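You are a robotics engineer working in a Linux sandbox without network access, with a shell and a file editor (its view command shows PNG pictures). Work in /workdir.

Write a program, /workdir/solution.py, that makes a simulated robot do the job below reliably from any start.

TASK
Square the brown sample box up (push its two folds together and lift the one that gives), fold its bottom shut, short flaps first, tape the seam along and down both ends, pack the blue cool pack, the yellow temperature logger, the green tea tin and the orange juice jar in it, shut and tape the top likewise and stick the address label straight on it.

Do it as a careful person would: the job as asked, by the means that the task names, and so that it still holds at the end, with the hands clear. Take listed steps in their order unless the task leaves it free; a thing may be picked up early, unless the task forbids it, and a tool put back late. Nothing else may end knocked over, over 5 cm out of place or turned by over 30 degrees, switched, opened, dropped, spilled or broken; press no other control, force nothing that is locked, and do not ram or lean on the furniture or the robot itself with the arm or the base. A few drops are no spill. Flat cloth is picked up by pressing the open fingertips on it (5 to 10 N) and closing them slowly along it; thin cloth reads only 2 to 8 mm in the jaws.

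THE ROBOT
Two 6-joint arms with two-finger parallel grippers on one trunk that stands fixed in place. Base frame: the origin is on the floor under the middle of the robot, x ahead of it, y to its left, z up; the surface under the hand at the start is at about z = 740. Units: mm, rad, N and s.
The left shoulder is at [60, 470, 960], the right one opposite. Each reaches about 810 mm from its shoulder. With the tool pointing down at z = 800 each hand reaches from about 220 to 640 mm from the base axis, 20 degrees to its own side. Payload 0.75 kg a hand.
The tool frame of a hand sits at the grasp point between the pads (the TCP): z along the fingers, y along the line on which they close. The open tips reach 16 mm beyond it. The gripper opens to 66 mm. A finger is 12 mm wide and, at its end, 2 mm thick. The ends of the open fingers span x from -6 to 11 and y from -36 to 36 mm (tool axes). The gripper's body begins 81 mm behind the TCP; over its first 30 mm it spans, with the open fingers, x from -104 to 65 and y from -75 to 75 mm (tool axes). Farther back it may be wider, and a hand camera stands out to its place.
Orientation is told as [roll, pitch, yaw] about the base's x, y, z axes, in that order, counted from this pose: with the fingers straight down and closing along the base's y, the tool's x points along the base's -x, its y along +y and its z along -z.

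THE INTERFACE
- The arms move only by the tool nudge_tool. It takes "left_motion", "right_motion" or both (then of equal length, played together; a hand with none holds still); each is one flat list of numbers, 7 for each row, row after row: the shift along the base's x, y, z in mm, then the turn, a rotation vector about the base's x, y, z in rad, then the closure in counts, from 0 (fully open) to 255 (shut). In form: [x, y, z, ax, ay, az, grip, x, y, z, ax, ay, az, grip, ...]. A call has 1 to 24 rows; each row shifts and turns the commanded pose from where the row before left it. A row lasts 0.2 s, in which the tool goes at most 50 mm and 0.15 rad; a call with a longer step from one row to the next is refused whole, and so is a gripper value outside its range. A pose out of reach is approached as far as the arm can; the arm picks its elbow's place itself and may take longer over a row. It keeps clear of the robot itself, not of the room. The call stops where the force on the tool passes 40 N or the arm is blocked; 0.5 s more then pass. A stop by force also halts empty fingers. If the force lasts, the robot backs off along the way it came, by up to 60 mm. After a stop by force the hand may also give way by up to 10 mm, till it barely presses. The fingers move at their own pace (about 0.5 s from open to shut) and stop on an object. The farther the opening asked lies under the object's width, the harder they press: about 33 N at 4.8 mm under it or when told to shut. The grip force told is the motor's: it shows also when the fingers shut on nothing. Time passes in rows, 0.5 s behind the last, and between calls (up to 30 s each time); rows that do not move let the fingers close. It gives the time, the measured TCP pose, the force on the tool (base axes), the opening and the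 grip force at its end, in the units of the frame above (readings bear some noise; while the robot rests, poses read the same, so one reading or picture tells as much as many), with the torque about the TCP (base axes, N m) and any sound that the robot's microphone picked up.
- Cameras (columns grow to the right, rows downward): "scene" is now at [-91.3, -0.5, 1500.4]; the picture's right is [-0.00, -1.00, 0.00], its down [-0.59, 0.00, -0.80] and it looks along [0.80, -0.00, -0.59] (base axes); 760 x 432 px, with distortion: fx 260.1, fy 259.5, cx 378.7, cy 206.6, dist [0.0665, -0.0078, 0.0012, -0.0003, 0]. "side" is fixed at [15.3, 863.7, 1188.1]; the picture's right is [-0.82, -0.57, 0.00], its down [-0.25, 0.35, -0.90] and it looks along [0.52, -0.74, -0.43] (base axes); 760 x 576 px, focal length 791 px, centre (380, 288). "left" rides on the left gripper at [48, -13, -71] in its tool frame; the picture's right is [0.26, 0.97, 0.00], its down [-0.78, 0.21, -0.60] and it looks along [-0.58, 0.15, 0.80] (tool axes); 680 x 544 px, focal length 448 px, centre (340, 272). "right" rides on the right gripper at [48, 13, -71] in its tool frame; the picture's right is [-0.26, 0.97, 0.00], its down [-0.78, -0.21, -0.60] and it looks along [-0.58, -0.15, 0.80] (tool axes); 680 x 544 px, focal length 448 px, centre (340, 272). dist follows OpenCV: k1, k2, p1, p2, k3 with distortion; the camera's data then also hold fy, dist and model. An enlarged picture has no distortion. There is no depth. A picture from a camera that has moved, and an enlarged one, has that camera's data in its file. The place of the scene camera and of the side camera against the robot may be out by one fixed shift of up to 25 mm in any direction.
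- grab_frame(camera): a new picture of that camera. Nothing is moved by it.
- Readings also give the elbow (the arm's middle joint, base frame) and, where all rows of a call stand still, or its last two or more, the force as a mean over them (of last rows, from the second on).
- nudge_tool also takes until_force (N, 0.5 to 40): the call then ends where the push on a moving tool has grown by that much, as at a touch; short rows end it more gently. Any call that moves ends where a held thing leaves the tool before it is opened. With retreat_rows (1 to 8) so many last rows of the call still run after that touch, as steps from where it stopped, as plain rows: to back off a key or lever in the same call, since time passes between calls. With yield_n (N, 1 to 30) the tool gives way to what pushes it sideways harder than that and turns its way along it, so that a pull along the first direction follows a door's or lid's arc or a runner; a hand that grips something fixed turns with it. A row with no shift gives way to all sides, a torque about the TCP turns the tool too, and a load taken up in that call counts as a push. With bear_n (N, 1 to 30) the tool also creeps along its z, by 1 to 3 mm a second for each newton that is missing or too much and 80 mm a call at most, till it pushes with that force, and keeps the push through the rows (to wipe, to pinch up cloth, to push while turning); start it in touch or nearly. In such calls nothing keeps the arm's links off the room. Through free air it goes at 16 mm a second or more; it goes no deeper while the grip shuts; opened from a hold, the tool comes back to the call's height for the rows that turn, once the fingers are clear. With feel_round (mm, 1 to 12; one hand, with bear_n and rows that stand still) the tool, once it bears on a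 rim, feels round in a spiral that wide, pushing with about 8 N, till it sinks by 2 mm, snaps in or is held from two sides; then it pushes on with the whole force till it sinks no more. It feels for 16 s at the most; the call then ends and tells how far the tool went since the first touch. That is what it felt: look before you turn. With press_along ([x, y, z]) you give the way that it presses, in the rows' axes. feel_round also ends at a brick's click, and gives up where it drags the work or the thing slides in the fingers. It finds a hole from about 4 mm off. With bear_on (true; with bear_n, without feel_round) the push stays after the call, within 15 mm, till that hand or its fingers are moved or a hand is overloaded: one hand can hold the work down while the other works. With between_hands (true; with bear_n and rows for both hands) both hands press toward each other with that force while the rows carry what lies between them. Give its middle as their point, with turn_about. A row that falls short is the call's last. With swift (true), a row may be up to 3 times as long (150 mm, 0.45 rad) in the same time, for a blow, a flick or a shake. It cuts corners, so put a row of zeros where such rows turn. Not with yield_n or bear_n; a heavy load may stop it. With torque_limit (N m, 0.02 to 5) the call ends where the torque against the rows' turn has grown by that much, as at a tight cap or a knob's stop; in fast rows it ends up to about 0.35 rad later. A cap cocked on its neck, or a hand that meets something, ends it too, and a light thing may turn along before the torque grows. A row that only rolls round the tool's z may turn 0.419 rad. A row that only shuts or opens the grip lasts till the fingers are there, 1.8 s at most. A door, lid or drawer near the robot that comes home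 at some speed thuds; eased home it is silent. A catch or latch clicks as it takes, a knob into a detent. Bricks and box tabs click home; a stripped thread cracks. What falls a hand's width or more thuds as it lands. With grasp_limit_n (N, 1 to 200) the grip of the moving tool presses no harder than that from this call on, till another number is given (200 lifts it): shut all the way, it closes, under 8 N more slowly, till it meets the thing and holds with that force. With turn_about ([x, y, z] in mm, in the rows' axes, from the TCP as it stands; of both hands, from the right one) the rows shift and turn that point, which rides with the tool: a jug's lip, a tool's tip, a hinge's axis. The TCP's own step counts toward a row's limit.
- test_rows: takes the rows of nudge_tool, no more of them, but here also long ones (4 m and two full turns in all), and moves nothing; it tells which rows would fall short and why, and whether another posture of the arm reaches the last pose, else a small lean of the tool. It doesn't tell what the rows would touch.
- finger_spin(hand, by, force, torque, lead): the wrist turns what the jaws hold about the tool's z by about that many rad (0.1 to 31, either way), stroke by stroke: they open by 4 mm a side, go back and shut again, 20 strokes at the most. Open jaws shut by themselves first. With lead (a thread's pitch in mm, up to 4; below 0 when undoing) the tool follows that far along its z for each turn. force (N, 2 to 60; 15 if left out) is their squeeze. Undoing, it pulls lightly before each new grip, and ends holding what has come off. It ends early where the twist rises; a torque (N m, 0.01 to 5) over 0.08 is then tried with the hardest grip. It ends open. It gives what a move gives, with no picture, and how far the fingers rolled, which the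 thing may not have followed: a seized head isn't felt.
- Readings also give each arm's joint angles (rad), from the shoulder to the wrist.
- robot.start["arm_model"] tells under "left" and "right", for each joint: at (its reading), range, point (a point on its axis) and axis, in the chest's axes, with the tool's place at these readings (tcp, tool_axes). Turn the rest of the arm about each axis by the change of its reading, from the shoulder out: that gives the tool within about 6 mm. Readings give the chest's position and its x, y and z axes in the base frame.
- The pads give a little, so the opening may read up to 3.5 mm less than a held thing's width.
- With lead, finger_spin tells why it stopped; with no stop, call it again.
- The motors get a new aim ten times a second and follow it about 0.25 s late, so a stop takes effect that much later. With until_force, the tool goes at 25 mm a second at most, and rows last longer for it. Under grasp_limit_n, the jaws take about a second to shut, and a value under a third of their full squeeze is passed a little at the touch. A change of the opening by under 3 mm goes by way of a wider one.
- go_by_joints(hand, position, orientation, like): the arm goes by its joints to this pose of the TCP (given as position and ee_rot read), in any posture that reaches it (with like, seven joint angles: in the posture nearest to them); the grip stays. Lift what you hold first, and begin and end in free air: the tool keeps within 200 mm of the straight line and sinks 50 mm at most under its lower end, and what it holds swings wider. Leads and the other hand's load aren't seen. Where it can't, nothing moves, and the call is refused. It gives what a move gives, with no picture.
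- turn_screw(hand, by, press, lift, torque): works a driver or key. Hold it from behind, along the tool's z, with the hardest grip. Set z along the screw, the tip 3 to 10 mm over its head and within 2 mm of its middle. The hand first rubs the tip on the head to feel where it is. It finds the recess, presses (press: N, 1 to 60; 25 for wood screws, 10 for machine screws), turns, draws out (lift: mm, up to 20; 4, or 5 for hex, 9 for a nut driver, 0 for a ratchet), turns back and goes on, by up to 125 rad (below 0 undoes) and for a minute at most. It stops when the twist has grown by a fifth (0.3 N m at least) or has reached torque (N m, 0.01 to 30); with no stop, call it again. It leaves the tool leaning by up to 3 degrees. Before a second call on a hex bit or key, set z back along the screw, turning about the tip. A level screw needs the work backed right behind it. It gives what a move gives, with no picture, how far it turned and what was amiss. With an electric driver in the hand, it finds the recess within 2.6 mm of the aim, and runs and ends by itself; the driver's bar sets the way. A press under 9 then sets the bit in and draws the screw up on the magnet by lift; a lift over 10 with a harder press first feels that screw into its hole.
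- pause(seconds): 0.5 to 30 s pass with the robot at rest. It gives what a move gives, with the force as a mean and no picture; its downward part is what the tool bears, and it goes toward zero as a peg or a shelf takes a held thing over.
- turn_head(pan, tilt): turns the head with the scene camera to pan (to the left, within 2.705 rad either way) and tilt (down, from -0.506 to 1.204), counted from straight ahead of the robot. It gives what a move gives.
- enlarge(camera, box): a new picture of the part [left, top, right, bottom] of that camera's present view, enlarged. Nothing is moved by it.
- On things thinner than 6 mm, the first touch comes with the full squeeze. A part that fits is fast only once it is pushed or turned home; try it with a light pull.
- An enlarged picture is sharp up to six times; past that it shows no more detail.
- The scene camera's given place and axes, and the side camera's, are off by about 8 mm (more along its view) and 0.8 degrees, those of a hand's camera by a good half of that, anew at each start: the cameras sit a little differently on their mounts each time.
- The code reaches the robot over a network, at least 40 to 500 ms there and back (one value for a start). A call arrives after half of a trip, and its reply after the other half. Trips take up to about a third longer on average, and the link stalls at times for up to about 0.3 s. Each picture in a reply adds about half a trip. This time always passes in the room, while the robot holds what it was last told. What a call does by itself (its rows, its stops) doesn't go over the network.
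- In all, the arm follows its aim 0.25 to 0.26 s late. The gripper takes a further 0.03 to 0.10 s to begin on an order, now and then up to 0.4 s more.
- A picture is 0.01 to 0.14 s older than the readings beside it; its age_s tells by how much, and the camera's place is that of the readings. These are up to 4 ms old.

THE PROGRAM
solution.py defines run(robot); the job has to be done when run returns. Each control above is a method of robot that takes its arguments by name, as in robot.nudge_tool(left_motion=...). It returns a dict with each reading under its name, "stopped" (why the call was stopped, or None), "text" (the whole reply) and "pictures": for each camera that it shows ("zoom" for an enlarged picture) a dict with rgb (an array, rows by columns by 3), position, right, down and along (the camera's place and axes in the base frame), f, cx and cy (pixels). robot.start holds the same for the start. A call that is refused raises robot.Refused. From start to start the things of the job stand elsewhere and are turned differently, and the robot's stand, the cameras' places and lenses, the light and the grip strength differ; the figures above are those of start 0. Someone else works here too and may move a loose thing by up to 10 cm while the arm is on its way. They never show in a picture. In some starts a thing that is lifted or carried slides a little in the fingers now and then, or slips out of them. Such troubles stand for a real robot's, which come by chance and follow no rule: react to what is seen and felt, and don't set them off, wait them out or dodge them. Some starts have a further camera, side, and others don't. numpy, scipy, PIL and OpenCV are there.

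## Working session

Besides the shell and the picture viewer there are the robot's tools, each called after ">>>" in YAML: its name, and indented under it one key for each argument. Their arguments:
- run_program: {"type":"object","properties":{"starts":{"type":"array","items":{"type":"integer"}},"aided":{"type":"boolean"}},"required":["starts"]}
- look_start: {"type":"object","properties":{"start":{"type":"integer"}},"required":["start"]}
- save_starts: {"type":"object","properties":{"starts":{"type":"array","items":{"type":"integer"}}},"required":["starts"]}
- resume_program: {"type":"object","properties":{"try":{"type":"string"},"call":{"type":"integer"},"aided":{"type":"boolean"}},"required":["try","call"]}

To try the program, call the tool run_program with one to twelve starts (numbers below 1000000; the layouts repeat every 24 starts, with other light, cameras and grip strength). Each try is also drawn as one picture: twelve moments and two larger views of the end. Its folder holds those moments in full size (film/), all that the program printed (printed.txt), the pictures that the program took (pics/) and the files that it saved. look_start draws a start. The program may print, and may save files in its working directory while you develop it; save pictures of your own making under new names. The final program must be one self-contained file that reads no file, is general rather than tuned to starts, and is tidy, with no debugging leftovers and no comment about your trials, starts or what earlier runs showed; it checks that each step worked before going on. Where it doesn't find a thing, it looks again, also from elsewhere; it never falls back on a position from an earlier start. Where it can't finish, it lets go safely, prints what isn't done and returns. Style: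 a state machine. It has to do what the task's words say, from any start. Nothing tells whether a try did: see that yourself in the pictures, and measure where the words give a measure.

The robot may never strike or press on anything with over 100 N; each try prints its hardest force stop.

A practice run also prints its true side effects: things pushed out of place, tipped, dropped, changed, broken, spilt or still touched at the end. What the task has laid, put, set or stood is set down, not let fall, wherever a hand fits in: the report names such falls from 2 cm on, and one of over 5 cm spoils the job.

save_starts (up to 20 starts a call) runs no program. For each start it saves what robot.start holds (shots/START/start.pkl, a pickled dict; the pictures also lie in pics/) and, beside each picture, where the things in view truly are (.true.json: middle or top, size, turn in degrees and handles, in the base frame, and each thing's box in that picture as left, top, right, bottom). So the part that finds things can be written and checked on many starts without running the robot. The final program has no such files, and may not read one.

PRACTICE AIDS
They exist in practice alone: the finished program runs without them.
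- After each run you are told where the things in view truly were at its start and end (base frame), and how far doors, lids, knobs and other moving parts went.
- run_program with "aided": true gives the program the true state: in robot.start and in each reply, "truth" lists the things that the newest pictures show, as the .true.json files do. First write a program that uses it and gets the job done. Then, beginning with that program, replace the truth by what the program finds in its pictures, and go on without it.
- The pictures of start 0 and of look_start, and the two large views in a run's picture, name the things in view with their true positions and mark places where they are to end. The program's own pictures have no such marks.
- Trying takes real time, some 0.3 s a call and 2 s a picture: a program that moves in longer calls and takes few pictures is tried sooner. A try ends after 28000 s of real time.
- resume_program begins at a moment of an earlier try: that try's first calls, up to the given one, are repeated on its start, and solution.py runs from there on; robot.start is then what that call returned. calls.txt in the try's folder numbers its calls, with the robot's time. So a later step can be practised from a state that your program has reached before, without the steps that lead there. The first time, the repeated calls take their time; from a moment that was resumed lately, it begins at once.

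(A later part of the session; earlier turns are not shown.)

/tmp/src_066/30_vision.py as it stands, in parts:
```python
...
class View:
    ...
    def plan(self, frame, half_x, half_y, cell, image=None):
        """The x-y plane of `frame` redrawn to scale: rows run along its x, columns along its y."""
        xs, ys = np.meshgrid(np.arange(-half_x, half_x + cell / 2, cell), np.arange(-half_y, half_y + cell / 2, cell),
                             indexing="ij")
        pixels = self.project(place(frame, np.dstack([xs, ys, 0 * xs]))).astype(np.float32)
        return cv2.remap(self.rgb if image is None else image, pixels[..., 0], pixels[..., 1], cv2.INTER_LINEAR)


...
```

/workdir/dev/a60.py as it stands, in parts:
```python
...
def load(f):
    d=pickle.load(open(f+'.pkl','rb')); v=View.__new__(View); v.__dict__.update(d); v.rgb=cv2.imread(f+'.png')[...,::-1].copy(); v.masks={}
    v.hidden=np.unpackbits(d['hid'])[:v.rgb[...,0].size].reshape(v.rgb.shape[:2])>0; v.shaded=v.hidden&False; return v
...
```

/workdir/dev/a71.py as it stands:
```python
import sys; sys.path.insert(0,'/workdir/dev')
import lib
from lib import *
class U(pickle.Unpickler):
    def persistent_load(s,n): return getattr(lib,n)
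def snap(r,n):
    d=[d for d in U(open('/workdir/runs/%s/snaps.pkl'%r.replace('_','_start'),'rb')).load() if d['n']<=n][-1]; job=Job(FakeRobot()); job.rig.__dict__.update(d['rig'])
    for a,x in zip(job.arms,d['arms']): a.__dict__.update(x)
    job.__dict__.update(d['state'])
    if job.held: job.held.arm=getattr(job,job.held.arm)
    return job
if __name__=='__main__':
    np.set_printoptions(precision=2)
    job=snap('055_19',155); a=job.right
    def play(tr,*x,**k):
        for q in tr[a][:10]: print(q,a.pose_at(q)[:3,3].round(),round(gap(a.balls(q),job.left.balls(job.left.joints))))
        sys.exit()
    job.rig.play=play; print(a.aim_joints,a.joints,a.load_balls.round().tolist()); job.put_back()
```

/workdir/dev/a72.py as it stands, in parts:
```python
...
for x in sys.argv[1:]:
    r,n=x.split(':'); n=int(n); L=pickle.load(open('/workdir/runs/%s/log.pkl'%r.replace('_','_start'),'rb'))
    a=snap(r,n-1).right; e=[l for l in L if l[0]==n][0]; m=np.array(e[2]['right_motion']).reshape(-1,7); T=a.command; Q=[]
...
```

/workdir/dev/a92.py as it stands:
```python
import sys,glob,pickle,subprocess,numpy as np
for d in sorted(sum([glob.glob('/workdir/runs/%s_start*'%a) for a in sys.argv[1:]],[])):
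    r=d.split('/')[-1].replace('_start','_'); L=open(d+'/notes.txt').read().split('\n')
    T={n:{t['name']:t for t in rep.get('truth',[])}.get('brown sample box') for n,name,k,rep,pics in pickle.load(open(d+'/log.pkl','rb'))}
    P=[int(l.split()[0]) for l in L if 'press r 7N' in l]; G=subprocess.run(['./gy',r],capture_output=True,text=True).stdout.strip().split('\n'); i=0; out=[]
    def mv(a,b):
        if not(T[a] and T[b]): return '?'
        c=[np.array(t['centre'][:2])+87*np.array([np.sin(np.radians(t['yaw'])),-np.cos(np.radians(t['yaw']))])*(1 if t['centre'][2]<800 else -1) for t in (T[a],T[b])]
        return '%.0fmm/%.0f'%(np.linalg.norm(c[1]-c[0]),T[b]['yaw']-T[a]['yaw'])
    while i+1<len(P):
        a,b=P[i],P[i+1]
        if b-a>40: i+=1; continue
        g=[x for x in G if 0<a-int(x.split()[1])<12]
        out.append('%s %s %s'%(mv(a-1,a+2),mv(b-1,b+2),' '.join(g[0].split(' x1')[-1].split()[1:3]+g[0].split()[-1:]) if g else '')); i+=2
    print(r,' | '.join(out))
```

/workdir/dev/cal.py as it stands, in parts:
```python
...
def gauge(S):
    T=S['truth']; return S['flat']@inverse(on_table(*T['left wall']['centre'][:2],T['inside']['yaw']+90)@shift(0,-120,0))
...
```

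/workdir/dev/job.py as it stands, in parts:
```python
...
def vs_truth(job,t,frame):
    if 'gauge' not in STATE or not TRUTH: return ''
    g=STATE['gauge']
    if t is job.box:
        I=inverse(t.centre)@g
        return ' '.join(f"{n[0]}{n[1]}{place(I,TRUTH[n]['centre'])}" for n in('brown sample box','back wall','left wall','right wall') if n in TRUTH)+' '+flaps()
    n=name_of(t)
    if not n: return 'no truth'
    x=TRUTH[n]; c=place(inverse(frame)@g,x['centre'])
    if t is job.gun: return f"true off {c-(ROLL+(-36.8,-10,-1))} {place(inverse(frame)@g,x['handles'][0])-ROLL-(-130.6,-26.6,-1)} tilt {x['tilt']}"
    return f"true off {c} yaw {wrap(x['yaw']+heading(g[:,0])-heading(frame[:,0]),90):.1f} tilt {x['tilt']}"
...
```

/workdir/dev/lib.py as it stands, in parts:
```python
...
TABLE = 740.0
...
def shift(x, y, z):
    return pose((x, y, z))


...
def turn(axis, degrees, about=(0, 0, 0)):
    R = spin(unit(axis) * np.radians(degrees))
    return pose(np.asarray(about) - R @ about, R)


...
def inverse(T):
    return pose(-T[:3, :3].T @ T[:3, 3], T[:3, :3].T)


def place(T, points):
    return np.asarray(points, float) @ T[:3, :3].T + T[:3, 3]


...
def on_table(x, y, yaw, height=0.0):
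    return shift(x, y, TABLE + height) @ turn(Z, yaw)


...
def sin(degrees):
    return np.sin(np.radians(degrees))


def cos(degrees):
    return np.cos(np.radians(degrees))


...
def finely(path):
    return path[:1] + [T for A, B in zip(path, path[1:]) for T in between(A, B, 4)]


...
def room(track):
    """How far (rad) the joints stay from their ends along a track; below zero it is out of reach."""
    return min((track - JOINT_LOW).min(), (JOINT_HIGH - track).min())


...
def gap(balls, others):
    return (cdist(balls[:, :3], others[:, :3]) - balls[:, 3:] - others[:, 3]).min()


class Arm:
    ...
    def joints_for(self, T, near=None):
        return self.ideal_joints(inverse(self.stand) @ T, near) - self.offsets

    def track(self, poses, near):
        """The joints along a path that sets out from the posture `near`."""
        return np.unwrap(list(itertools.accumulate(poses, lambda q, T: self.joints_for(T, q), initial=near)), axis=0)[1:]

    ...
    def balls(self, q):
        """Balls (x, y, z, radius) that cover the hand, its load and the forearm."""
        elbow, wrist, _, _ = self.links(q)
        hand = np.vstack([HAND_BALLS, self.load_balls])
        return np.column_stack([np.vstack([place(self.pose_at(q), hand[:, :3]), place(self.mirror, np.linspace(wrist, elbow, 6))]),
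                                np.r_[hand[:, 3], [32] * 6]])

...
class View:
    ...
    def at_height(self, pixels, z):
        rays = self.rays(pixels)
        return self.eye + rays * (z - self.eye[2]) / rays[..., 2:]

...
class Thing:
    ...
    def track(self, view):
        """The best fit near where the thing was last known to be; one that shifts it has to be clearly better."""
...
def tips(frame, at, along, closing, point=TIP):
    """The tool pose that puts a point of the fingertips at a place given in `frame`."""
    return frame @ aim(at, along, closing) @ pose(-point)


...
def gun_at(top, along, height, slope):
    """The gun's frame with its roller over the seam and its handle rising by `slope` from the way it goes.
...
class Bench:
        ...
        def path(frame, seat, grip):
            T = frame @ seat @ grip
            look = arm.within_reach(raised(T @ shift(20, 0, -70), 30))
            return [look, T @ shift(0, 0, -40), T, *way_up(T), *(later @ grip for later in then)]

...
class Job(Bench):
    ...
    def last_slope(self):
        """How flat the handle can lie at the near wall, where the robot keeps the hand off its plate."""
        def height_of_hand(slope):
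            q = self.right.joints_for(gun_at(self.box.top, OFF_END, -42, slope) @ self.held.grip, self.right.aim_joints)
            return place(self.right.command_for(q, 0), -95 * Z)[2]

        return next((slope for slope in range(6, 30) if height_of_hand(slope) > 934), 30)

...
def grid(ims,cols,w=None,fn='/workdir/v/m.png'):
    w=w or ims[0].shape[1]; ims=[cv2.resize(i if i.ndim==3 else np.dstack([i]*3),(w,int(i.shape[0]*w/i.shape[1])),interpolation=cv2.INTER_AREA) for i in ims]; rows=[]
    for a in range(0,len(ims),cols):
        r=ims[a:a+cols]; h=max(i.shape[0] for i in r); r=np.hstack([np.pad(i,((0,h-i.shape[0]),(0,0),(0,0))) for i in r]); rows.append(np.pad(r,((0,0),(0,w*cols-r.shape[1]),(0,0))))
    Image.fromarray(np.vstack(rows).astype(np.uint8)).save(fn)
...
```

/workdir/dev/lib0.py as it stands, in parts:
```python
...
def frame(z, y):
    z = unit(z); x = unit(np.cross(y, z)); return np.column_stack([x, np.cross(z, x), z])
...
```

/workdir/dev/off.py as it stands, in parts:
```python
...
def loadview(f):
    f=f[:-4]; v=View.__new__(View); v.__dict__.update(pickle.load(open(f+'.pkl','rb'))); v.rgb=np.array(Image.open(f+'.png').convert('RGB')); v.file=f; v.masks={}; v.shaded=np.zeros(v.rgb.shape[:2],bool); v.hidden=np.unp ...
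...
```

```bash
cd /workdir && grep -H "held tape" runs/06[0-6]*/notes.txt runs/07*/notes.txt | sed 's/runs.//; s/.notes.txt//; s/held tape gun//; s/true off.*//' | awk '{k=$1; $1=""; gsub(/[][]/," "); split($0,f," "); o[k]=o[k] sprintf("  (%d: s%.0f v%.0f)",f[1],f[4],f[8])} END{for(k in o) print k,o[k]}' | sort | cut -c1-150; sed -n '/take_gun bottom/,/turn_over/p' runs/073_start137/notes.txt | grep "strip\|M.*tape \[\|T " | cut -c1-100
```

```text
060_start19:   (441: s-1 v1)
061_start19:   (441: s-1 v1)
065_start11:   (163: s-2 v6)  (448: s-0 v2)
065_start12:   (160: s-3 v4)  (422: s-3 v4)
065_start14:   (172: s2 v4)  (450: s2 v5)
065_start15:   (174: s-8 v16)  (244: s-5 v12)  (523: s-1 v-2)
065_start16:   (171: s-1 v6)  (445: s-1 v4)
065_start17:   (164: s0 v3)  (445: s-2 v5)
065_start18:   (194: s1 v5)  (606: s-1 v7)
065_start20:   (170: s3 v18)  (199: s-4 v5)  (513: s-2 v6)
065_start21:   (161: s-2 v4)
065_start22:   (173: s-3 v5)  (494: s-4 v6)
065_start23:   (167: s1 v5)  (245: s1 v4)  (528: s1 v4)  (608: s-0 v6)
065_start8:   (160: s-0 v4)  (442: s-0 v5)
066_start100:   (164: s1 v4)  (461: s9 v13)  (481: s1 v4)
066_start101:   (155: s-0 v0)  (412: s-1 v2)
066_start102:   (152: s3 v4)  (442: s2 v4)
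066_start103:   (162: s-2 v4)  (271: s-2 v4)  (350: s-2 v4)  (615: s-2 v4)
066_start105:   (163: s-1 v4)  (448: s-0 v0)  (466: s7 v2)
066_start106:   (161: s-2 v6)  (431: s-2 v5)
066_start109:   (154: s-1 v2)  (418: s-2 v4)
066_start117:   (161: s-1 v3)
066_start96:   (154: s1 v6)  (441: s-0 v10)  (500: s-1 v8)  (554: s-0 v7)  (609: s1 v4)  (659: s-1 v6)
066_start97:   (168: s-0 v4)  (424: s-1 v5)
066_start98:   (164: s-1 v4)  (441: s-2 v6)
066_start99:   (162: s-1 v5)  (423: s-1 v5)
073_start128:   (162: s-1 v4)  (424: s-1 v3)
073_start131:   (215: s-3 v4)  (499: s-2 v2)
073_start132:   (162: s0 v3)  (424: s7 v7)
073_start134:   (181: s-1 v2)  (454: s-2 v5)
073_start135:   (160: s-4 v19)  (178: s-5 v19)  (196: s-5 v20)  (252: s-6 v18)  (270: s-2 v13)  (288: s-3 v15)  (350: s5 v12)
073_start136:   (162: s-4 v4)  (460: s-5 v5)
073_start137:   (164: s-1 v5)  (246: s0 v5)  (328: s2 v6)  (406: s0 v5)  (485: s0 v3)  (788: s-4 v8)
073_start138:   (173: s0 v4)  (458: s-0 v5)
073_start139:   (166: s-2 v2)  (464: s-2 v3)
073_start140:   (163: s-2 v5)
073_start142:   (162: s-5 v6)  (459: s-5 v6)
073_start143:   (152: s1 v4)  (435: s2 v4)
  M 209 strip [9 9 9 9 9 9 9 9 9 9 9 9]
  M 209 strip [10  0  0]
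  M 211 strip [9 9 9 9 9 9 9 9 9 9 9 9]
  M 211 strip [10  0  0]
  M 213 tape [4 4 6]
  T 214 check_tape the tape has gaps
  M 291 strip [9 9 9 9 9 9 9 9 9 9 9 9]
  M 291 strip [10  0  0]
  M 293 strip [9 9 9 9 9 9 9 9 9 9 9 9]
  M 293 strip [10  0  0]
  M 295 tape [4 5 7]
  T 296 check_tape the tape has gaps
  M 373 strip [9 9 9 9 9 9 9 9 9 9 9 9]
  M 373 strip [10  0  0]
  M 375 strip [9 9 9 9 9 9 9 9 9 9 9 9]
  M 375 strip [10  0  0]
  M 377 tape [4 4 4]
  T 378 check_tape the tape has gaps
  M 449 strip [9 9 9 9 9 9 9 9 9 9 9 9]
  M 449 strip [10  0  0]
  M 451 strip [9 9 9 9 9 9 9 9 9 9 9 9]
  M 451 strip [10  0  0]
  M 453 tape [4 4 7]
  T 454 check_tape the tape has gaps
  M 525 strip [9 9 9 9 9 9 9 9 9 9 9 9]
  M 525 strip [10 10  9]
  M 527 strip [9 9 9 9 9 9 9 9 9 9 9 9]
  M 527 strip [10 10 10]
  M 529 tape [4 5 6]
```

```bash
cd /workdir && sed -n '/== tape bottom/,/return_gun/p' runs/073_start137/notes.txt | grep -v "^  M" | awk '/roll \[128/{p=1} /return_gun/{p=0;print} p' | cut -c1-170 | sed -n '1,20p;58,90p'; ./gp 073_137 186 196 | cut -c1-130;  ./gp 073_137 505 515 | cut -c1-130; cat dev/a91.py | head -30
```

```text
    183 roll [128.  12.  66.] (0, -5) -> [123.2  -4.2  11.7] w 21.8 q4 -0.74
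  ! 184 ['heard: rip']
  ! 185 ['heard: rip']
    185 roll [140.7  12.   -4. ]  -> [142.6  -6.   -1.4] w 21.8 q4 -0.81
    186 roll [140.7  -2.6  -4. ]  -> [140.2  -3.3  -7.3] w 21.8 q4 -0.82
    187 roll [140.7 -11.3  -4. ]  -> [142.8  -2.4 -11.9] w 21.8 q4 -0.83
    188 roll [140.7 -15.3  -4. ]  -> [143.4  -1.6 -17.3] w 21.8 q4 -0.83
  ! 189 ['heard: rip']
    189 roll [134.7 -15.3  -4. ]  -> [142.9  -0.9 -18.2] w 21.8 q4 -0.83
    190 press r 7N off [ 0.2  1.8 -3. ] F [-8.   7.1 -7.6] l 14N off [ 2.2 -1.6 -2.2] F [-4.6  4.5 24.6]
    191 roll [130.7 -45.3   6. ] (-7, 0) -> [130.4   3.3 -45.9] w 21.8 q4 -0.84
  ! 192 ['heard: snap']
    192 roll [132.7 -45.3  58. ] (-4, 0) -> [126.   -0.1 -48.7] w 22.1 q4 -0.84
    193 roll [150 100  75]  -> [142.3   4.2  96.2] w 22.2 q4 -0.61
== return_gun bottom call 195 t 372 cpu 23
    265 roll [128.  12.  66.] (0, -5) -> [121.8  -4.8  12.2] w 21.7 q4 -0.64
  ! 266 ['heard: rip']
  ! 267 ['heard: rip']
    267 roll [140.7  12.   -4. ]  -> [140.7  -3.3  -4.5] w 21.7 q4 -0.78
    268 roll [140.7   0.5  -4. ]  -> [141.1  -4.8  -5.3] w 21.7 q4 -0.80
    434 roll [150 100  75]  -> [146.3   4.5  97.6] w 21.9 q4 -0.22
  ! 436 ['heard: snap']
== return_gun bottom call 436 t 842 cpu 36
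    503 roll [128.  12.  66.] (0, -5) -> [123.3  -2.4  12.9] w 22.0 q4 -0.54
  ! 504 ['heard: rip']
    505 roll [140.7  12.   -4. ]  -> [136.1  -8.   12.5] w 24.3 q4 -0.73
    506 roll [134.7  12.   -4. ]  -> [135.9  -9.8  11.6] w 24.3 q4 -0.72
  ! 507 ['heard: rip']
    507 press r 7N off [2.5 0.9 0. ] F [-7.2  5.8 -7.7] l 14N off [ 1.9 -4.2 -2.1] F [-6.5  7.1 24.1]
  ! 508 ['heard: rip']
    508 roll [130.7 -18.    6. ] (-7, 0) -> [127.8  -4.4 -12.8] w 24.2 q4 -0.73
  ! 509 ['heard: snap']
    509 roll [132.7 -18.   58. ] (-4, 0) -> [114.   -2.3 -16.5] w 24.3 q4 -0.65
    510 roll [150 100  75]  -> [147.6   4.8  98. ] w 23.2 q4 -0.23
== return_gun bottom call 512 t 994 cpu 40
186 grip [ 1. 31.] pitch -5 yaw 1 tilt 76 read [140.  -3.  -7.] true [139.  -5.  -2.] w 21.8 
187 grip [ 1. 31.] pitch -5 yaw 0 tilt 76 read [143.  -2. -12.] true [142.  -4.  -8.] w 21.8 
188 grip [ 1. 32.] pitch -5 yaw 1 tilt 76 read [143.  -2. -17.] true [143.  -5. -12.] w 21.8 
189 grip [ 1. 32.] pitch -5 yaw 0 tilt 76 read [143.  -1. -18.] true [142.  -4. -15.] w 21.8 rip
190 grip [ 2. 31.] pitch -6 yaw 0 tilt 75 read [136.  -3. -19.] true [136.  -7. -16.] w 21.8 
191 grip [ 3. 32.] pitch -5 yaw 0 tilt 77 read [130.   3. -46.] true [131.   0. -43.] w 21.8 
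192 grip [ 4. 30.] pitch -5 yaw -4 tilt 90 read [126.  -0. -49.] true [137.   0. -51.] w 22.1 snap
193 grip [ 4. 29.] pitch -6 yaw -5 tilt 91 read [142.   4.  96.] true [155.   1.  98.] w 22.2 
194 grip [ 3. 29.] pitch -5 yaw -4 tilt 91 read [142.   5.  96.] true [154.   4.  97.] w 22.2 
195 grip [ 3. 30.] pitch -5 yaw -4 tilt 91 read [142.   5.  96.] true [154.   4.  97.] w 22.1 
196 grip [ 6. 30.] pitch -4 yaw -1 tilt 75 read [-331.  143. -106.] true [-328.  149. -107.] w 21.9 
505 grip [ 1. 30.] pitch -4 yaw -11 tilt 77 read [136.  -8.  12.] true [141.   1. -19.] w 24.3 
506 grip [ 1. 30.] pitch -4 yaw -11 tilt 77 read [136. -10.  12.] true [140.  -1. -18.] w 24.3 
507 grip [ 1. 31.] pitch -4 yaw -11 tilt 76 read [133. -10.  11.] true [137.  -2. -19.] w 24.3 rip
508 grip [ 2. 31.] pitch -4 yaw -11 tilt 78 read [128.  -4. -13.] true [138.   2. -42.] w 24.2 rip
509 grip [ 1. 29.] pitch -4 yaw -10 tilt 91 read [114.  -2. -17.] true [142.  -1. -28.] w 24.3 snap
510 grip [ 0. 28.] pitch -4 yaw -7 tilt 91 read [148.   5.  98.] true [166.   7.  94.] w 23.2 
511 grip [-1. 28.] pitch -4 yaw -7 tilt 91 read [147.   4.  99.] true [168.   6.  95.] w 23.2 
512 grip [-0. 28.] pitch -4 yaw -7 tilt 91 read [148.   4. 100.] true [168.   6.  96.] w 23.2 
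513 grip [ 4. 29.] pitch -3 yaw -7 tilt 75 read [-269.  225. -100.] true [-259.  234. -116.] w 23.1 
514 grip [ 5. 31.] pitch -3 yaw -0 tilt 30 read [-287.  180. -165.] true [-286.  181. -163.] w 21.7 
515 grip [ 6. 31.] pitch -0 yaw -0 tilt 9 read [-290.  186. -170.] true [-289.  188. -160.] w 21.7 
import sys,re,subprocess,glob
for d in sorted(glob.glob('/workdir/runs/%s_start*'%sys.argv[1])):
    r=d.split('/')[-1].replace('_start','_'); L=open(d+'/notes.txt').read().split('\n')
    gp={int(l.split()[0]):l for l in subprocess.run(['./gp',r,'0','9999'],capture_output=True,text=True).stdout.strip().split('\n') if l}
    def z(n):
        if n not in gp: return '   ?   '
        m=re.search(r'yaw (\S+).*read \[(.*?)\] true \[(.*?)\] w (\S+)',gp[n]); return '%3.0f/%3.0f'%(float(m[2].split()[2]),float(m[3].split()[2]))
    P=[int(l.split()[0]) for l in L if 'press r 7N' in l]; st=[l.split()[2] for l in L if l.startswith('== tape')]
    M=[(int(l.split()[1]),l.split('[')[1][:-1]) for l in L if l.startswith('  M') and (' tape [' in l or ' strip [' in l and len(l.split('[')[1].split())==3)]
    i=0
    while i+1<len(P):
        a,b=P[i],P[i+1]
        if b-a>40: i+=1; continue
        m=[x for n,x in M if b<n<b+40]
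        print(r,a,'start',z(a-1),z(a),'| end',z(b-1),z(b),z(b+1),z(b+2),'| near, far',m[-2:]); i+=2
```

```bash
cd /workdir && python3 dev/a91.py 073 | cut -c1-220;  python3 dev/a92.py 073 | cut -c1-200
```

```text
073_128 168 start -41/-43 -40/-44 | end  10/-19   8/-19 -18/-45 -19/-30 | near, far ['8 8 8', '4 5 6']
073_128 429 start -43/-45 -41/-45 | end -19/-18 -19/-24 -45/-60 -44/-49 | near, far ['7 7 7', '6 6 7']
073_131 220 start -46/-51 -45/-54 | end -14/ -9 -13/-10 -42/-41 -45/-52 | near, far ['9 8 8', '6 7 7']
073_131 506 start -44/-47 -43/-52 | end -21/-23 -18/-31 -49/-71 -45/-54 | near, far ['8 8 7', '8 9 8']
073_132 167 start -42/-39 -41/-41 | end   9/-20   8/-23 -19/-48 -17/-28 | near, far ['10 10 10', '4 5 5']
073_132 429 start -43/-40 -42/-43 | end -13/-25 -14/-24 -42/-60 -40/-48 | near, far [' 9  9 10', '6 6 8']
073_134 187 start -45/-47 -44/-49 | end   4/-21   2/-24 -29/-54 -24/-33 | near, far ['9 9 8', '4 4 5']
073_134 459 start -46/-47 -43/-47 | end -17/-17 -19/-21 -45/-56 -46/-48 | near, far ['7 7 7', '7 7 8']
073_136 167 start -44/-45 -41/-45 | end -17/-13 -21/-19 -46/-43 -48/-51 | near, far ['9 8 8', '4 5 7']
073_136 465 start -47/-50 -45/-50 | end -23/-20 -23/-23 -49/-63 -47/-52 | near, far ['7 7 7', '8 7 8']
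073_137 169 start -42/-41 -39/-42 | end -18/-15 -19/-16 -46/-43 -49/-51 | near, far ['10  0  0', '4 4 6']
073_137 251 start -44/-43 -43/-43 | end -17/-15 -16/-15 -43/-43 -46/-50 | near, far ['10  0  0', '4 5 7']
073_137 334 start -44/-44 -43/-43 | end -15/-13 -13/-12 -39/-40 -44/-48 | near, far ['10  0  0', '4 4 4']
073_137 411 start -46/-44 -44/-46 | end -11/ -8   4/  6  -6/  7  -7/ 13 | near, far ['10  0  0', '4 4 7']
073_137 490 start -44/-44 -43/-44 | end  12/-18  11/-19 -13/-42 -17/-28 | near, far ['10 10 10', '4 5 6']
073_137 793 start -45/-51 -44/-48 | end -17/-11 -15/-12 -42/-43 -49/-50 | near, far ['10 10 10', '5 7 9']
073_138 178 start -43/-44 -41/-45 | end   3/-25   0/-28 -26/-53 -25/-36 | near, far ['9 9 8', '4 4 6']
073_138 463 start -43/-47 -42/-47 | end -18/-16 -20/-17 -47/-55 -46/-48 | near, far ['8 8 8', '6 7 8']
073_139 172 start -46/-49 -43/-48 | end   4/-19   3/-19 -27/-48 -30/-39 | near, far ['10  9  9', '3 4 4']
073_139 468 start -45/-49 -42/-48 | end -17/-15 -18/-18 -39/-47 -46/-50 | near, far ['8 8 8', '5 7 8']
073_140 168 start -40/-39 -38/-40 | end -18/-13 -19/-14 -43/-41 -45/-49 | near, far ['10  9  9', '3 4 4']
073_142 167 start -44/-45 -41/-56 | end -16/-15 -16/-17 -46/-62 -41/-48 | near, far ['9 9 9', '4 4 6']
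073_142 464 start -45/-46 -42/-57 | end -17/-15 -18/-35 -45/-68 -44/-52 | near, far ['9 8 8', '6 7 8']
073_143 159 start -39/-38 -37/-39 | end   9/-20   8/-24 -19/-47 -18/-30 | near, far ['10 10 10', '5 4 7']
073_143 440 start -44/-45 -42/-44 | end -20/-21 -21/-26 -46/-60 -44/-49 | near, far ['9 9 9', '6 7 9']
073_128 0mm/0 1mm/0 w-19:y-0/-8* w-45:y4/-8* ### | 0mm/0 0mm/0 w-24:y6/-7* w-60:y9/-8** ###
073_131 0mm/0 6mm/4 w-10:y-8/-10* w-41:y-2/-10* ### | 0mm/0 0mm/0 w-31:y3/-9* w-71:y8/-10** ###
073_132 0mm/0 1mm/0 w-23:y-3/-9 w-48:y0/-10* ### | 0mm/0 0mm/0 w-24:y6/-8* w-60:y14/-7** ###
073_134 0mm/0 1mm/0 w-24:y-15/-10 w-54:y-10/-9* ### | 0mm/0 1mm/0 w-21:y-4/-8* w-56:y1/-8** ###
073_135 
073_136 1mm/0 0mm/0 w-19:y-1/-8* w-43:y9/-8* ### | 0mm/0 0mm/0 w-23:y5/-9* w-63:y9/-9** ###
073_137 0mm/0 14mm/7 w-16:y-13/-10 w-43:y-7/-10 #.. | 0mm/0 9mm/3 w-15:y-12/-12* w-43:y-10/-12 #.. | 1mm/0 7mm/1 w-12:y-25/-12 w-40:y-21/-12 #.. | 1mm/0 0mm/0 w6:y-14/-10* w7:y-14/-10 #.. | 1mm/0 0mm/
073_138 0mm/0 1mm/0 w-28:y-5/-8 w-53:y1/-8* ### | 0mm/0 1mm/0 w-17:y2/-8* w-55:y9/-8** ###
073_139 0mm/0 1mm/1 w-19:y-3/-8* w-48:y1/-9* ### | 0mm/0 1mm/0 w-18:y4/-7* w-47:y10/-7* ###
073_140 ? ? w-14:y7/-5* w-41:y14/-6* ###
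073_142 0mm/0 6mm/4 w-17:y-6/-8* w-62:y3/-8* ### | 0mm/0 0mm/0 w-35:y5/-8* w-68:y7/-9** ###
073_143 1mm/0 1mm/0 w-24:y-3/-10 w-47:y4/-9* ### | 0mm/0 0mm/0 w-26:y5/-8* w-60:y9/-9** ###
```

```bash
cd /workdir && cat dev/a92.py; cat > dev/a97.py <<'E'
# box pose relative to believed top, per call
import sys; sys.path.insert(0,'/workdir/dev')
from a71 import *
r,a,b=sys.argv[1],int(sys.argv[2]),int(sys.argv[3])
job=snap(r,a); I=inverse(job.box.top)@job.gauge
L={int(l.split()[0]):l.split('->')[0].strip()[:60] for l in open('/workdir/runs/%s/notes.txt'%r.replace('_','_start')) if l.startswith('    ') and l.split()[0].isdigit()}
for n,name,k,rep,pics in pickle.load(open('/workdir/runs/%s/log.pkl'%r.replace('_','_start'),'rb')):
    if a<=n<=b:
        T={t['name'].replace('brown sample box ',''):t for t in rep.get('truth',[])}
        print(n,*['%s%s'%(w[:2],place(I,T[w]['centre']).round().astype(int)) for w in ('brown sample box','back wall','left wall','right wall') if w in T],' '.join(f"{''.join(w[0] for w in a.split())}={t['now']:.0f}" for a,t in sorted(T.items()) if 'now' in t and abs(t['now'])>.5 and abs(t['now']-90)>.5),'|',L.get(n,''), 'FL',rep.get('left_contact_force'))
E
python3 dev/a97.py 073_137 166 194
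```

```text
import sys,glob,pickle,subprocess,numpy as np
for d in sorted(sum([glob.glob('/workdir/runs/%s_start*'%a) for a in sys.argv[1:]],[])):
    r=d.split('/')[-1].replace('_start','_'); L=open(d+'/notes.txt').read().split('\n')
    T={n:{t['name']:t for t in rep.get('truth',[])}.get('brown sample box') for n,name,k,rep,pics in pickle.load(open(d+'/log.pkl','rb'))}
    P=[int(l.split()[0]) for l in L if 'press r 7N' in l]; G=subprocess.run(['./gy',r],capture_output=True,text=True).stdout.strip().split('\n'); i=0; out=[]
    def mv(a,b):
        if not(T[a] and T[b]): return '?'
        c=[np.array(t['centre'][:2])+87*np.array([np.sin(np.radians(t['yaw'])),-np.cos(np.radians(t['yaw']))])*(1 if t['centre'][2]<800 else -1) for t in (T[a],T[b])]
        return '%.0fmm/%.0f'%(np.linalg.norm(c[1]-c[0]),T[b]['yaw']-T[a]['yaw'])
    while i+1<len(P):
        a,b=P[i],P[i+1]
        if b-a>40: i+=1; continue
        g=[x for x in G if 0<a-int(x.split()[1])<12]
        out.append('%s %s %s'%(mv(a-1,a+2),mv(b-1,b+2),' '.join(g[0].split(' x1')[-1].split()[1:3]+g[0].split()[-1:]) if g else '')); i+=2
    print(r,' | '.join(out))
166 br[  0  90 -54] ba[ -3 -84 -54] le[121   3 -54] ri[-123    3  -54] bw=91 lw=89 rw=89 | 166 roll [-160  -40  148] FL [-5.1, 5.5, 29.4]
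167 br[  0  90 -54] ba[ -3 -84 -54] le[120   3 -54] ri[-123    3  -54] bw=91 lw=89 rw=89 |  FL [-4.9, 4.5, 30.1]
168 br[  0  90 -54] ba[ -3 -84 -54] le[120   3 -54] ri[-123    3  -54] bw=91 lw=89 rw=89 | 168 roll [-135.7  -40.   148. ] FL [-5.5, 5.9, 29.1]
169 br[  0  90 -54] ba[ -3 -84 -54] le[120   3 -54] ri[-123    3  -54] bw=91 lw=89 rw=89 | 169 press r 7N off [ 4.8 -1.5  0.5] F [11.7 -6.3 -7.4] FL [-5.8, 7.7, 30.1]
170 br[  0  90 -54] ba[ -3 -84 -54] le[120   3 -54] ri[-123    3  -54] bw=91 lw=89 rw=89 | 170 roll [-132.7    0.   158. ] (7, 0) FL [-6.7, 7.4, 30.0]
171 br[  0  90 -54] ba[ -3 -84 -54] le[120   3 -54] ri[-123    3  -54] bw=91 lw=89 rw=89 | 171 roll [-132.7   17.7  158. ] (7, 0) FL [-5.2, 6.3, 29.6]
172 br[  0  90 -54] ba[ -3 -84 -54] le[120   3 -54] ri[-123    3  -54] bw=91 lw=89 rw=89 | 172 roll [-135.7   28.   105. ] FL [-4.3, 4.1, 29.6]
173 br[  0  90 -54] ba[ -3 -84 -54] le[120   3 -54] ri[-123    3  -54] bw=91 lw=89 rw=89 | 173 roll [-103.   28.   88.] FL [-4.5, 5.3, 28.7]
174 br[  0  90 -54] ba[ -3 -84 -54] le[120   3 -54] ri[-123    3  -54] bw=91 lw=89 rw=89 | 174 roll [-103.   12.   85.] (0, -5) FL [-2.6, 3.4, 28.4]
175 br[  0  90 -54] ba[ -3 -84 -54] le[120   3 -54] ri[-123    3  -54] bw=91 lw=89 rw=89 | 175 roll [-70  12  85] (1, -5) FL [-3.8, 4.7, 29.2]
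176 br[  0  90 -54] ba[ -3 -84 -54] le[120   3 -54] ri[-123    3  -54] bw=91 lw=89 rw=89 | 176 roll [-15  12  80] (1, -5) FL [-4.4, 4.3, 28.9]
177 br[  3  88 -54] ba[  0 -87 -54] le[124   0 -54] ri[-121    1  -54] bw=91 lw=89 rw=89 |  FL [2.3, -5.7, 1.6]
178 br[  3  88 -54] ba[  0 -87 -54] le[124   0 -54] ri[-121    1  -54] bw=91 lw=89 rw=89 |  FL [-6.8, 5.8, -6.0]
179 br[  3  88 -54] ba[  0 -87 -54] le[124   0 -54] ri[-121    1  -54] bw=91 lw=89 rw=89 |  FL [1.1, -0.9, 1.6]
180 br[  3  88 -54] ba[  0 -87 -54] le[124   0 -54] ri[-121    1  -54] bw=91 lw=89 rw=89 |  FL [2.9, -1.3, 3.3]
181 br[  3  88 -54] ba[ -1 -86 -54] le[123   1 -54] ri[-121    1  -54] bw=91 lw=89 rw=89 | 181 press l 12N off [ 2.1  0.1 -1.9] F [-8.   5.7 19.8] FL [-8.0, 5.7, 19.8]
182 br[  3  88 -54] ba[  0 -85 -54] le[123   1 -54] ri[-121    1  -54] bw=91 lw=89 rw=89 |  FL [-5.8, 3.1, 20.1]
183 br[  3  88 -54] ba[  0 -85 -54] le[123   1 -54] ri[-121    1  -54] bw=91 lw=89 rw=89 | 183 roll [128.  12.  66.] (0, -5) FL [-5.0, 3.6, 20.5]
184 br[  3  88 -54] ba[ -1 -86 -54] le[123   1 -54] ri[-121    1  -54] bw=91 lw=89 rw=89 |  FL [-1.7, 2.6, 21.5]
185 br[  3  88 -54] ba[ -1 -86 -54] le[123   1 -54] ri[-121    1  -54] bw=91 lw=89 rw=89 | 185 roll [140.7  12.   -4. ] FL [-1.2, 1.1, 22.2]
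186 br[  3  88 -54] ba[ -1 -86 -54] le[123   1 -54] ri[-121    1  -54] bw=91 lw=89 rw=89 | 186 roll [140.7  -2.6  -4. ] FL [-2.0, 0.5, 22.4]
187 br[  3  88 -54] ba[ -1 -86 -54] le[123   1 -54] ri[-121    1  -54] bw=91 lw=89 rw=89 | 187 roll [140.7 -11.3  -4. ] FL [-1.4, 0.7, 22.8]
188 br[  3  88 -54] ba[ -1 -86 -54] le[123   1 -54] ri[-121    1  -54] bw=91 lw=89 rw=89 | 188 roll [140.7 -15.3  -4. ] FL [-1.2, 1.2, 23.2]
189 br[  3  88 -54] ba[ -1 -86 -54] le[123   1 -54] ri[-121    1  -54] bw=91 lw=89 rw=89 | 189 roll [134.7 -15.3  -4. ] FL [-0.5, 0.9, 22.9]
190 br[-10  91 -53] ba[  0 -82 -54] le[116  13 -54] ri[-127   -4  -54] btf=3 bw=91 lw=89 rw=89 | 190 press r 7N off [ 0.2  1.8 -3. ] F [-8.   7.1 -7.6] l 14N FL [-4.6, 4.5, 24.6]
191 br[-19  94 -53] ba[ -2 -79 -54] le[110  21 -54] ri[-132   -6  -54] btf=4 bw=91 lw=89 rw=89 | 191 roll [130.7 -45.3   6. ] (-7, 0) FL [-3.7, 2.6, 25.1]
192 br[-19  94 -53] ba[ -2 -79 -54] le[110  21 -54] ri[-132   -6  -54] btf=4 bw=91 lw=89 rw=89 | 192 roll [132.7 -45.3  58. ] (-4, 0) FL [-2.8, 2.7, 25.7]
193 br[-19  94 -54] ba[ -2 -79 -54] le[110  21 -54] ri[-132   -6  -54] btf=4 bw=91 lw=89 rw=89 | 193 roll [150 100  75] FL [-2.4, 2.7, 26.2]
194 br[-17  92 -54] ba[  2 -80 -54] le[114  21 -54] ri[-128  -10  -54] btf=2 bw=91 lw=89 rw=89 |  FL [-1.6, -0.7, -4.0]
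```

```bash
cd /workdir
cat > dev/a98.py <<'E'
import sys; sys.path.insert(0,'/workdir/dev')
from a71 import *
np.set_printoptions(precision=2,suppress=True,linewidth=200)
for r,n in (('073_137',183),('073_137',805),('073_131',232),('073_142',180),('073_134',200),('073_138',190),('073_138',476),('073_128',182),('073_128',443)):
    job=snap(r,n); a=job.right; l=job.left; g=job.held.grip; top=job.box.top
    sl=job.last_slope()
    stops=[(128,12,66),(140,-15,sl-10),(131,-45,sl),(133,-45,58),(160,-25,58),(175,60,65),(150,100,75)]
    P=finely([gun_at(top,*s)@g for s in stops]); t=a.track(P,a.aim_joints); B=np.vstack([a.balls(q) for q in t])
    gun=np.vstack([place(T@inverse(g),np.vstack(job.gun.solids)) for T in P]); gun=np.c_[gun,np.zeros(len(gun))]
    out=[]
    for x,y in ((-10,-68),(-10,-40),(-10,-20),(-30,-40),(-30,-20),(-40,0)):
        T=tips(top @ shift(x, y, 4) @ turn(Z, 14), (0, 0, 0), (0, cos(45), -sin(45)), -X); q=l.joints_for(T,l.aim_joints)
        out.append('%3.0f/%3.0f r%.2f'%(gap(l.balls(q),B),gap(l.balls(q),gun),room(q)))
    print(r,job.box.stage[:3],job.box.frame[:2,3].round(),*out,sep=' | ')
E
python3 dev/a98.py
```

```text
073_137 | bot | [366. -42.] |  66/ 59 r0.49 |  43/ 41 r0.48 |  28/ 26 r0.48 |  54/ 54 r0.39 |  41/ 38 r0.39 |  35/ 26 r0.32
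073_137 | top | [365. -37.] |  70/ 59 r0.41 |  47/ 41 r0.41 |  32/ 26 r0.41 |  58/ 54 r0.34 |  44/ 38 r0.33 |  39/ 26 r0.28
073_131 | bot | [388. -27.] |  66/ 59 r0.51 |  43/ 41 r0.51 |  28/ 26 r0.51 |  54/ 54 r0.42 |  40/ 38 r0.42 |  35/ 26 r0.36
073_142 | bot | [355. -21.] |  67/ 59 r0.61 |  44/ 41 r0.61 |  29/ 26 r0.60 |  55/ 54 r0.53 |  41/ 38 r0.53 |  36/ 26 r0.47
073_134 | bot | [356.  49.] |  61/ 59 r0.66 |  38/ 41 r0.71 |  24/ 26 r0.73 |  50/ 54 r0.68 |  37/ 38 r0.71 |  31/ 26 r0.68
073_138 | bot | [356. -39.] |  62/ 59 r0.52 |  40/ 41 r0.51 |  25/ 26 r0.51 |  51/ 54 r0.43 |  39/ 38 r0.42 |  33/ 26 r0.36
073_138 | top | [355. -35.] |  64/ 59 r0.43 |  42/ 41 r0.42 |  27/ 26 r0.42 |  53/ 54 r0.35 |  40/ 38 r0.35 |  35/ 26 r0.29
073_128 | bot | [362. -32.] |  64/ 59 r0.52 |  41/ 41 r0.52 |  27/ 26 r0.51 |  53/ 54 r0.44 |  39/ 38 r0.43 |  34/ 26 r0.37
073_128 | top | [363. -18.] |  63/ 59 r0.49 |  40/ 41 r0.48 |  26/ 26 r0.47 |  52/ 54 r0.42 |  39/ 38 r0.41 |  33/ 26 r0.36
```

```bash
cd /workdir && sed -i 's/stops=\[(128,12,66)/stops=[(82,12,66),(128,12,66)/; s/for x,y in (.*/for x,y in ((-10,-68),(-30,-40),(-30,-25),(-45,-35),(-45,-25),(-55,-15)):/' dev/a98.py && python3 dev/a98.py; cat ed.py; cat src/10_geometry.py | sed -n 1,134p
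```

```text
073_137 | bot | [366. -42.] |  33/ 38 r0.49 |  29/ 21 r0.39 |  20/ 12 r0.39 |  34/ 29 r0.31 |  26/ 25 r0.31 |  24/ 26 r0.17
073_137 | top | [365. -37.] |  37/ 38 r0.41 |  32/ 21 r0.34 |  23/ 12 r0.33 |  38/ 29 r0.28 |  30/ 25 r0.27 |  27/ 26 r0.22
073_131 | bot | [388. -27.] |  33/ 38 r0.51 |  29/ 21 r0.42 |  20/ 12 r0.42 |  34/ 29 r0.34 |  26/ 25 r0.34 |  24/ 26 r0.25
073_142 | bot | [355. -21.] |  34/ 38 r0.61 |  29/ 21 r0.53 |  21/ 12 r0.53 |  35/ 29 r0.47 |  27/ 25 r0.47 |  25/ 26 r0.42
073_134 | bot | [356.  49.] |  30/ 38 r0.66 |  26/ 21 r0.68 |  15/ 12 r0.70 |  29/ 29 r0.66 |  21/ 25 r0.67 |  20/ 26 r0.63
073_138 | bot | [356. -39.] |  30/ 38 r0.52 |  27/ 21 r0.43 |  17/ 12 r0.42 |  31/ 29 r0.35 |  23/ 25 r0.34 |  21/ 26 r0.26
073_138 | top | [355. -35.] |  31/ 38 r0.43 |  28/ 21 r0.35 |  19/ 12 r0.35 |  33/ 29 r0.29 |  25/ 25 r0.29 |  23/ 26 r0.23
073_128 | bot | [362. -32.] |  32/ 38 r0.52 |  28/ 21 r0.44 |  18/ 12 r0.43 |  32/ 29 r0.36 |  24/ 25 r0.36 |  23/ 26 r0.30
073_128 | top | [363. -18.] |  30/ 38 r0.49 |  26/ 21 r0.42 |  17/ 12 r0.41 |  31/ 29 r0.36 |  23/ 25 r0.36 |  22/ 26 r0.31
def sub(f,*pairs):
    f=[g for g in __import__('glob').glob('/workdir/src/*.py') if g.split('/')[-1].startswith(str(f))][0] if isinstance(f,int) else '/workdir/'+f
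    s=open(f).read()
    for a,b in zip(pairs[::2],pairs[1::2]):
        assert s.count(a)==1,(s.count(a),a)
        s=s.replace(a,b)
    open(f,'w').write(s)
def redef(f,name,text):
    """replace def/class `name` (top level or method) by text"""
    import re,glob
    f=[g for g in glob.glob('/workdir/src/*.py') if g.split('/')[-1].startswith(str(f))][0]; s=open(f).read()
    m=list(re.finditer(r'^( *)(def|class) %s\b.*\n(?:(?:\1 +.*)?\n)*'%name,s,re.M)); assert len(m)==1,(name,len(m)); m=m[0]
    body=m.group(0); tail=body[len(body.rstrip('\n')):]
    open(f,'w').write(s[:m.start()]+(text.strip('\n')+tail if text else '')+s[m.end():])
"""Makes up the brown sample box, packs it, tapes it shut and labels it.

Lengths are in mm, angles in degrees unless they belong to joints, poses are 4 x 4 matrices.
"""
import itertools
from collections import Counter
from contextlib import suppress

import cv2
import numpy as np
from scipy import ndimage
from scipy.optimize import least_squares
from scipy.spatial.distance import cdist
from scipy.spatial.transform import Rotation

# ---------------------------------------------------------------- geometry

X, Y, Z = np.eye(3)
TABLE = 740.0


class Trouble(Exception):
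    """A step did not go as it should."""


class Slip(Trouble):
    """What a hand held has left it."""


def vec(*values):
    return np.array(values, float)


def unit(v):
    return np.asarray(v, float) / np.linalg.norm(v)


def pose(position=(0, 0, 0), axes=np.eye(3)):
    T = np.eye(4)
    T[:3, :3], T[:3, 3] = axes, position
    return T


def shift(x, y, z):
    return pose((x, y, z))


def spin(rotvec):
    return cv2.Rodrigues(np.asarray(rotvec, float))[0]


def rotvec_of(axes):
    return Rotation.from_matrix(axes).as_rotvec()


def turn(axis, degrees, about=(0, 0, 0)):
    R = spin(unit(axis) * np.radians(degrees))
    return pose(np.asarray(about) - R @ about, R)


def twist(six):
    """The pose given by a shift and a rotation vector in degrees."""
    return pose(six[:3], spin(np.radians(six[3:6])))


def inverse(T):
    return pose(-T[:3, :3].T @ T[:3, 3], T[:3, :3].T)


def place(T, points):
    return np.asarray(points, float) @ T[:3, :3].T + T[:3, 3]


def step(A, B):
    """The shift and the rotation vector (rad), in base axes, that lead from A to B."""
    return np.r_[B[:3, 3] - A[:3, 3], rotvec_of(B[:3, :3] @ A[:3, :3].T)]


def stepped(A, six):
    return pose(A[:3, 3] + six[:3], spin(six[3:]) @ A[:3, :3])


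def aim(position, along, closing):
    """The tool pose with the fingers pointing `along` and the tool's y nearest to `closing`."""
    z = unit(along)
    x = unit(np.cross(closing, z))
    return pose(position, np.column_stack([x, np.cross(z, x), z]))


def on_table(x, y, yaw, height=0.0):
    return shift(x, y, TABLE + height) @ turn(Z, yaw)


def heading(v):
    return np.degrees(np.arctan2(v[1], v[0]))


def wrap(degrees, period=360.0):
    return (degrees + period / 2) % period - period / 2


def sin(degrees):
    return np.sin(np.radians(degrees))


def cos(degrees):
    return np.cos(np.radians(degrees))


def between(A, B, count):
    """So many poses on the straight way from A to B, the last being B."""
    return [stepped(A, step(A, B) * (i + 1) / count) for i in range(count)]


def finely(path):
    return path[:1] + [T for A, B in zip(path, path[1:]) for T in between(A, B, 4)]


class Block:
    """A cuboid about the origin of a frame."""

    def __init__(self, frame, half):
        self.frame, self.half = frame, np.asarray(half, float)

    def distance(self, points):
        beyond = np.abs(place(inverse(self.frame), points)) - self.half
        return np.linalg.norm(np.maximum(beyond, 0), axis=-1) + np.minimum(beyond.max(-1), 0)

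    def corners(self):
        return place(self.frame, self.half * list(itertools.product((-1, 1), repeat=3)))


DOWN = turn(Y, 180)
HALF_TURN = turn(Z, 180)
```

```bash
cd /workdir && cat dev/off.py | head -70; cat > dev/a99.py <<'E'
import sys; sys.path.insert(0,'/workdir/dev')
from a71 import *
np.set_printoptions(precision=1,suppress=True,linewidth=200)
job=snap('073_140',461); g=job.gun
v=loadview('/workdir/runs/073_start140/views/0462_head'); w=loadview('/workdir/runs/073_start140/views/0463_head')
F=job.gauge@on_table(489,-343,-27)@shift(-45,16,0)
print(place(inverse(F),v.at_height(np.array([[246,78],[323,102],[358,2],[263,2]],float),TABLE+58)))
print(place(inverse(F),w.at_height(np.array([[519,194],[545,201],[552,170],[538,139],[529,139],[522,170]],float),TABLE+58)))
E
python3 dev/a99.py
```

```text
# ---- offline helpers
import pickle,glob,os,sys,json
from PIL import Image
np.set_printoptions(precision=1, suppress=True, linewidth=200)
def loadview(f):
    f=f[:-4]; v=View.__new__(View); v.__dict__.update(pickle.load(open(f+'.pkl','rb'))); v.rgb=np.array(Image.open(f+'.png').convert('RGB')); v.file=f; v.masks={}; v.shaded=np.zeros(v.rgb.shape[:2],bool); v.hidden=np.unpackbits(v.hid).reshape(-1)[:v.shaded.size].reshape(v.shaded.shape)>0 if hasattr(v,'hid') else v.shaded; return v
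def views(run,pat='*'): return [loadview(f) for f in sorted(glob.glob(f'/workdir/runs/{run}/views/{pat}.png'))]
class FakeRobot:
    def __init__(s,i=3): s.start=pickle.load(open(f'/workdir/shots/{i}/start.pkl','rb'))
def grid(ims,cols,w=None,fn='/workdir/v/m.png'):
    w=w or ims[0].shape[1]; ims=[cv2.resize(i if i.ndim==3 else np.dstack([i]*3),(w,int(i.shape[0]*w/i.shape[1])),interpolation=cv2.INTER_AREA) for i in ims]; rows=[]
    for a in range(0,len(ims),cols):
        r=ims[a:a+cols]; h=max(i.shape[0] for i in r); r=np.hstack([np.pad(i,((0,h-i.shape[0]),(0,0),(0,0))) for i in r]); rows.append(np.pad(r,((0,0),(0,w*cols-r.shape[1]),(0,0))))
    Image.fromarray(np.vstack(rows).astype(np.uint8)).save(fn)
def overlay(v,t,frame=None,shape=None,crop=True,reach=2.5):
    frame=t.frame if frame is None else frame; parts=[place(frame,p) for p in t.parts(t.shape if shape is None else shape)]; o=Outline(v,t.colours,parts,reach); P=np.vstack(parts); px=v.project(P)
    lo=np.clip(px.min(0)-25,0,np.array(v.rgb.shape[1::-1])-40).astype(int) if crop else np.zeros(2,int); hi=np.clip(px.max(0)+25,lo+40,v.rgb.shape[1::-1]).astype(int) if crop else np.array(v.rgb.shape[1::-1])
    k=520/(hi-lo).max(); im=v.rgb.copy(); m=v.hidden|v.shaded; im[m]=im[m]*.6+(0,0,70); im=cv2.resize(im[lo[1]:hi[1],lo[0]:hi[0]],None,fx=k,fy=k,interpolation=cv2.INTER_CUBIC); Q=lambda p:np.int32(np.clip((p-lo+.5)*k,-5000,5000))
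    for p in parts: cv2.polylines(im,[cv2.convexHull(Q(v.project(p)))],True,(0,255,255),1)
    for p in o.found[o.good]: cv2.circle(im,tuple(Q(p).tolist()),2,(255,0,255),-1)
    return np.pad(im,((0,0),(0,max(0,520-im.shape[1])),(0,0)))
def allthings(): return {t.name:t for t in [Box(),TapeGun(),Label(),*goods()]}
def loadfits(run):
    r='/workdir/runs/'+run.replace('_','_start'); out=[]
    for f in pickle.load(open(r+'/fits.pkl','rb')):
        f['run']=r; out.append(f)
    return out
def openfit(f):
    t=allthings()[f['name']]; t.shape,t.play=f['shape'].copy(),f['play'].copy()
    if f['stage']: t.stage=f['stage']
    vs=[loadview(f"{f['run']}/views/{tag}.pkl") for tag in f['views']]
    for v,s in zip(vs,f['shaded']): v.shaded=np.unpackbits(s)[:v.hidden.size].reshape(v.hidden.shape)>0
    return t,vsTraceback (most recent call last):
  File "/workdir/dev/a99.py", line 5, in <module>
    v=loadview('/workdir/runs/073_start140/views/0462_head'); w=loadview('/workdir/runs/073_start140/views/0463_head')
  File "/workdir/dev/lib.py", line 2249, in loadview
    f=f[:-4]; v=View.__new__(View); v.__dict__.update(pickle.load(open(f+'.pkl','rb'))); v.rgb=np.array(Image.open(f+'.png').convert('RGB')); v.file=f; v.masks={}; v.shaded=np.zeros(v.rgb.shape[:2],bool); v.hidden=np.unpackbits(v.hid).reshape(-1)[:v.shaded.size].reshape(v.shaded.shape)>0 if hasattr(v,'hid') else v.shaded; return v
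                                                                  ~~~~^^^^^^^^^^^^^^^
FileNotFoundError: [Errno 2] No such file or directory: '/workdir/runs/073_start140/views/0462_.pkl'
```

```bash
cd /workdir && sed -i "s/_head')/_head.png')/g" dev/a99.py && cat >> dev/a99.py <<'E'
p=w.plan(F@shift(80,0,58),150,90,0.5); print(p.shape)
im=np.uint8(np.clip(p,0,255)).copy()
for x in range(0,im.shape[0],40): cv2.line(im,(0,x),(8,x),(255,255,0))
for y in range(0,im.shape[1],40): cv2.line(im,(y,0),(y,8),(255,255,0))
grid([im],1)
E
python3 dev/a99.py; sed -n '/def plan/,/^$/p' src/30_vision.py
```

```text
[[ -0.6  16.9  58. ]
 [  1.4 -37.8  58. ]
 [112.1 -38.   58. ]
 [ 80.2  26.1  58. ]]
[[ -0.3  13.1  58. ]
 [  4.8 -41.4  58. ]
 [103.4 -34.1  58. ]
 [193.1  19.3  58. ]
 [183.5  38.6  58. ]
 [ 73.4  26.3  58. ]]
(601, 361, 3)
    def plan(self, frame, half_x, half_y, cell, image=None):
        """The x-y plane of `frame` redrawn to scale: rows run along its x, columns along its y."""
        xs, ys = np.meshgrid(np.arange(-half_x, half_x + cell / 2, cell), np.arange(-half_y, half_y + cell / 2, cell),
                             indexing="ij")
        pixels = self.project(place(frame, np.dstack([xs, ys, 0 * xs]))).astype(np.float32)
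        return cv2.remap(self.rgb if image is None else image, pixels[..., 0], pixels[..., 1], cv2.INTER_LINEAR)
```

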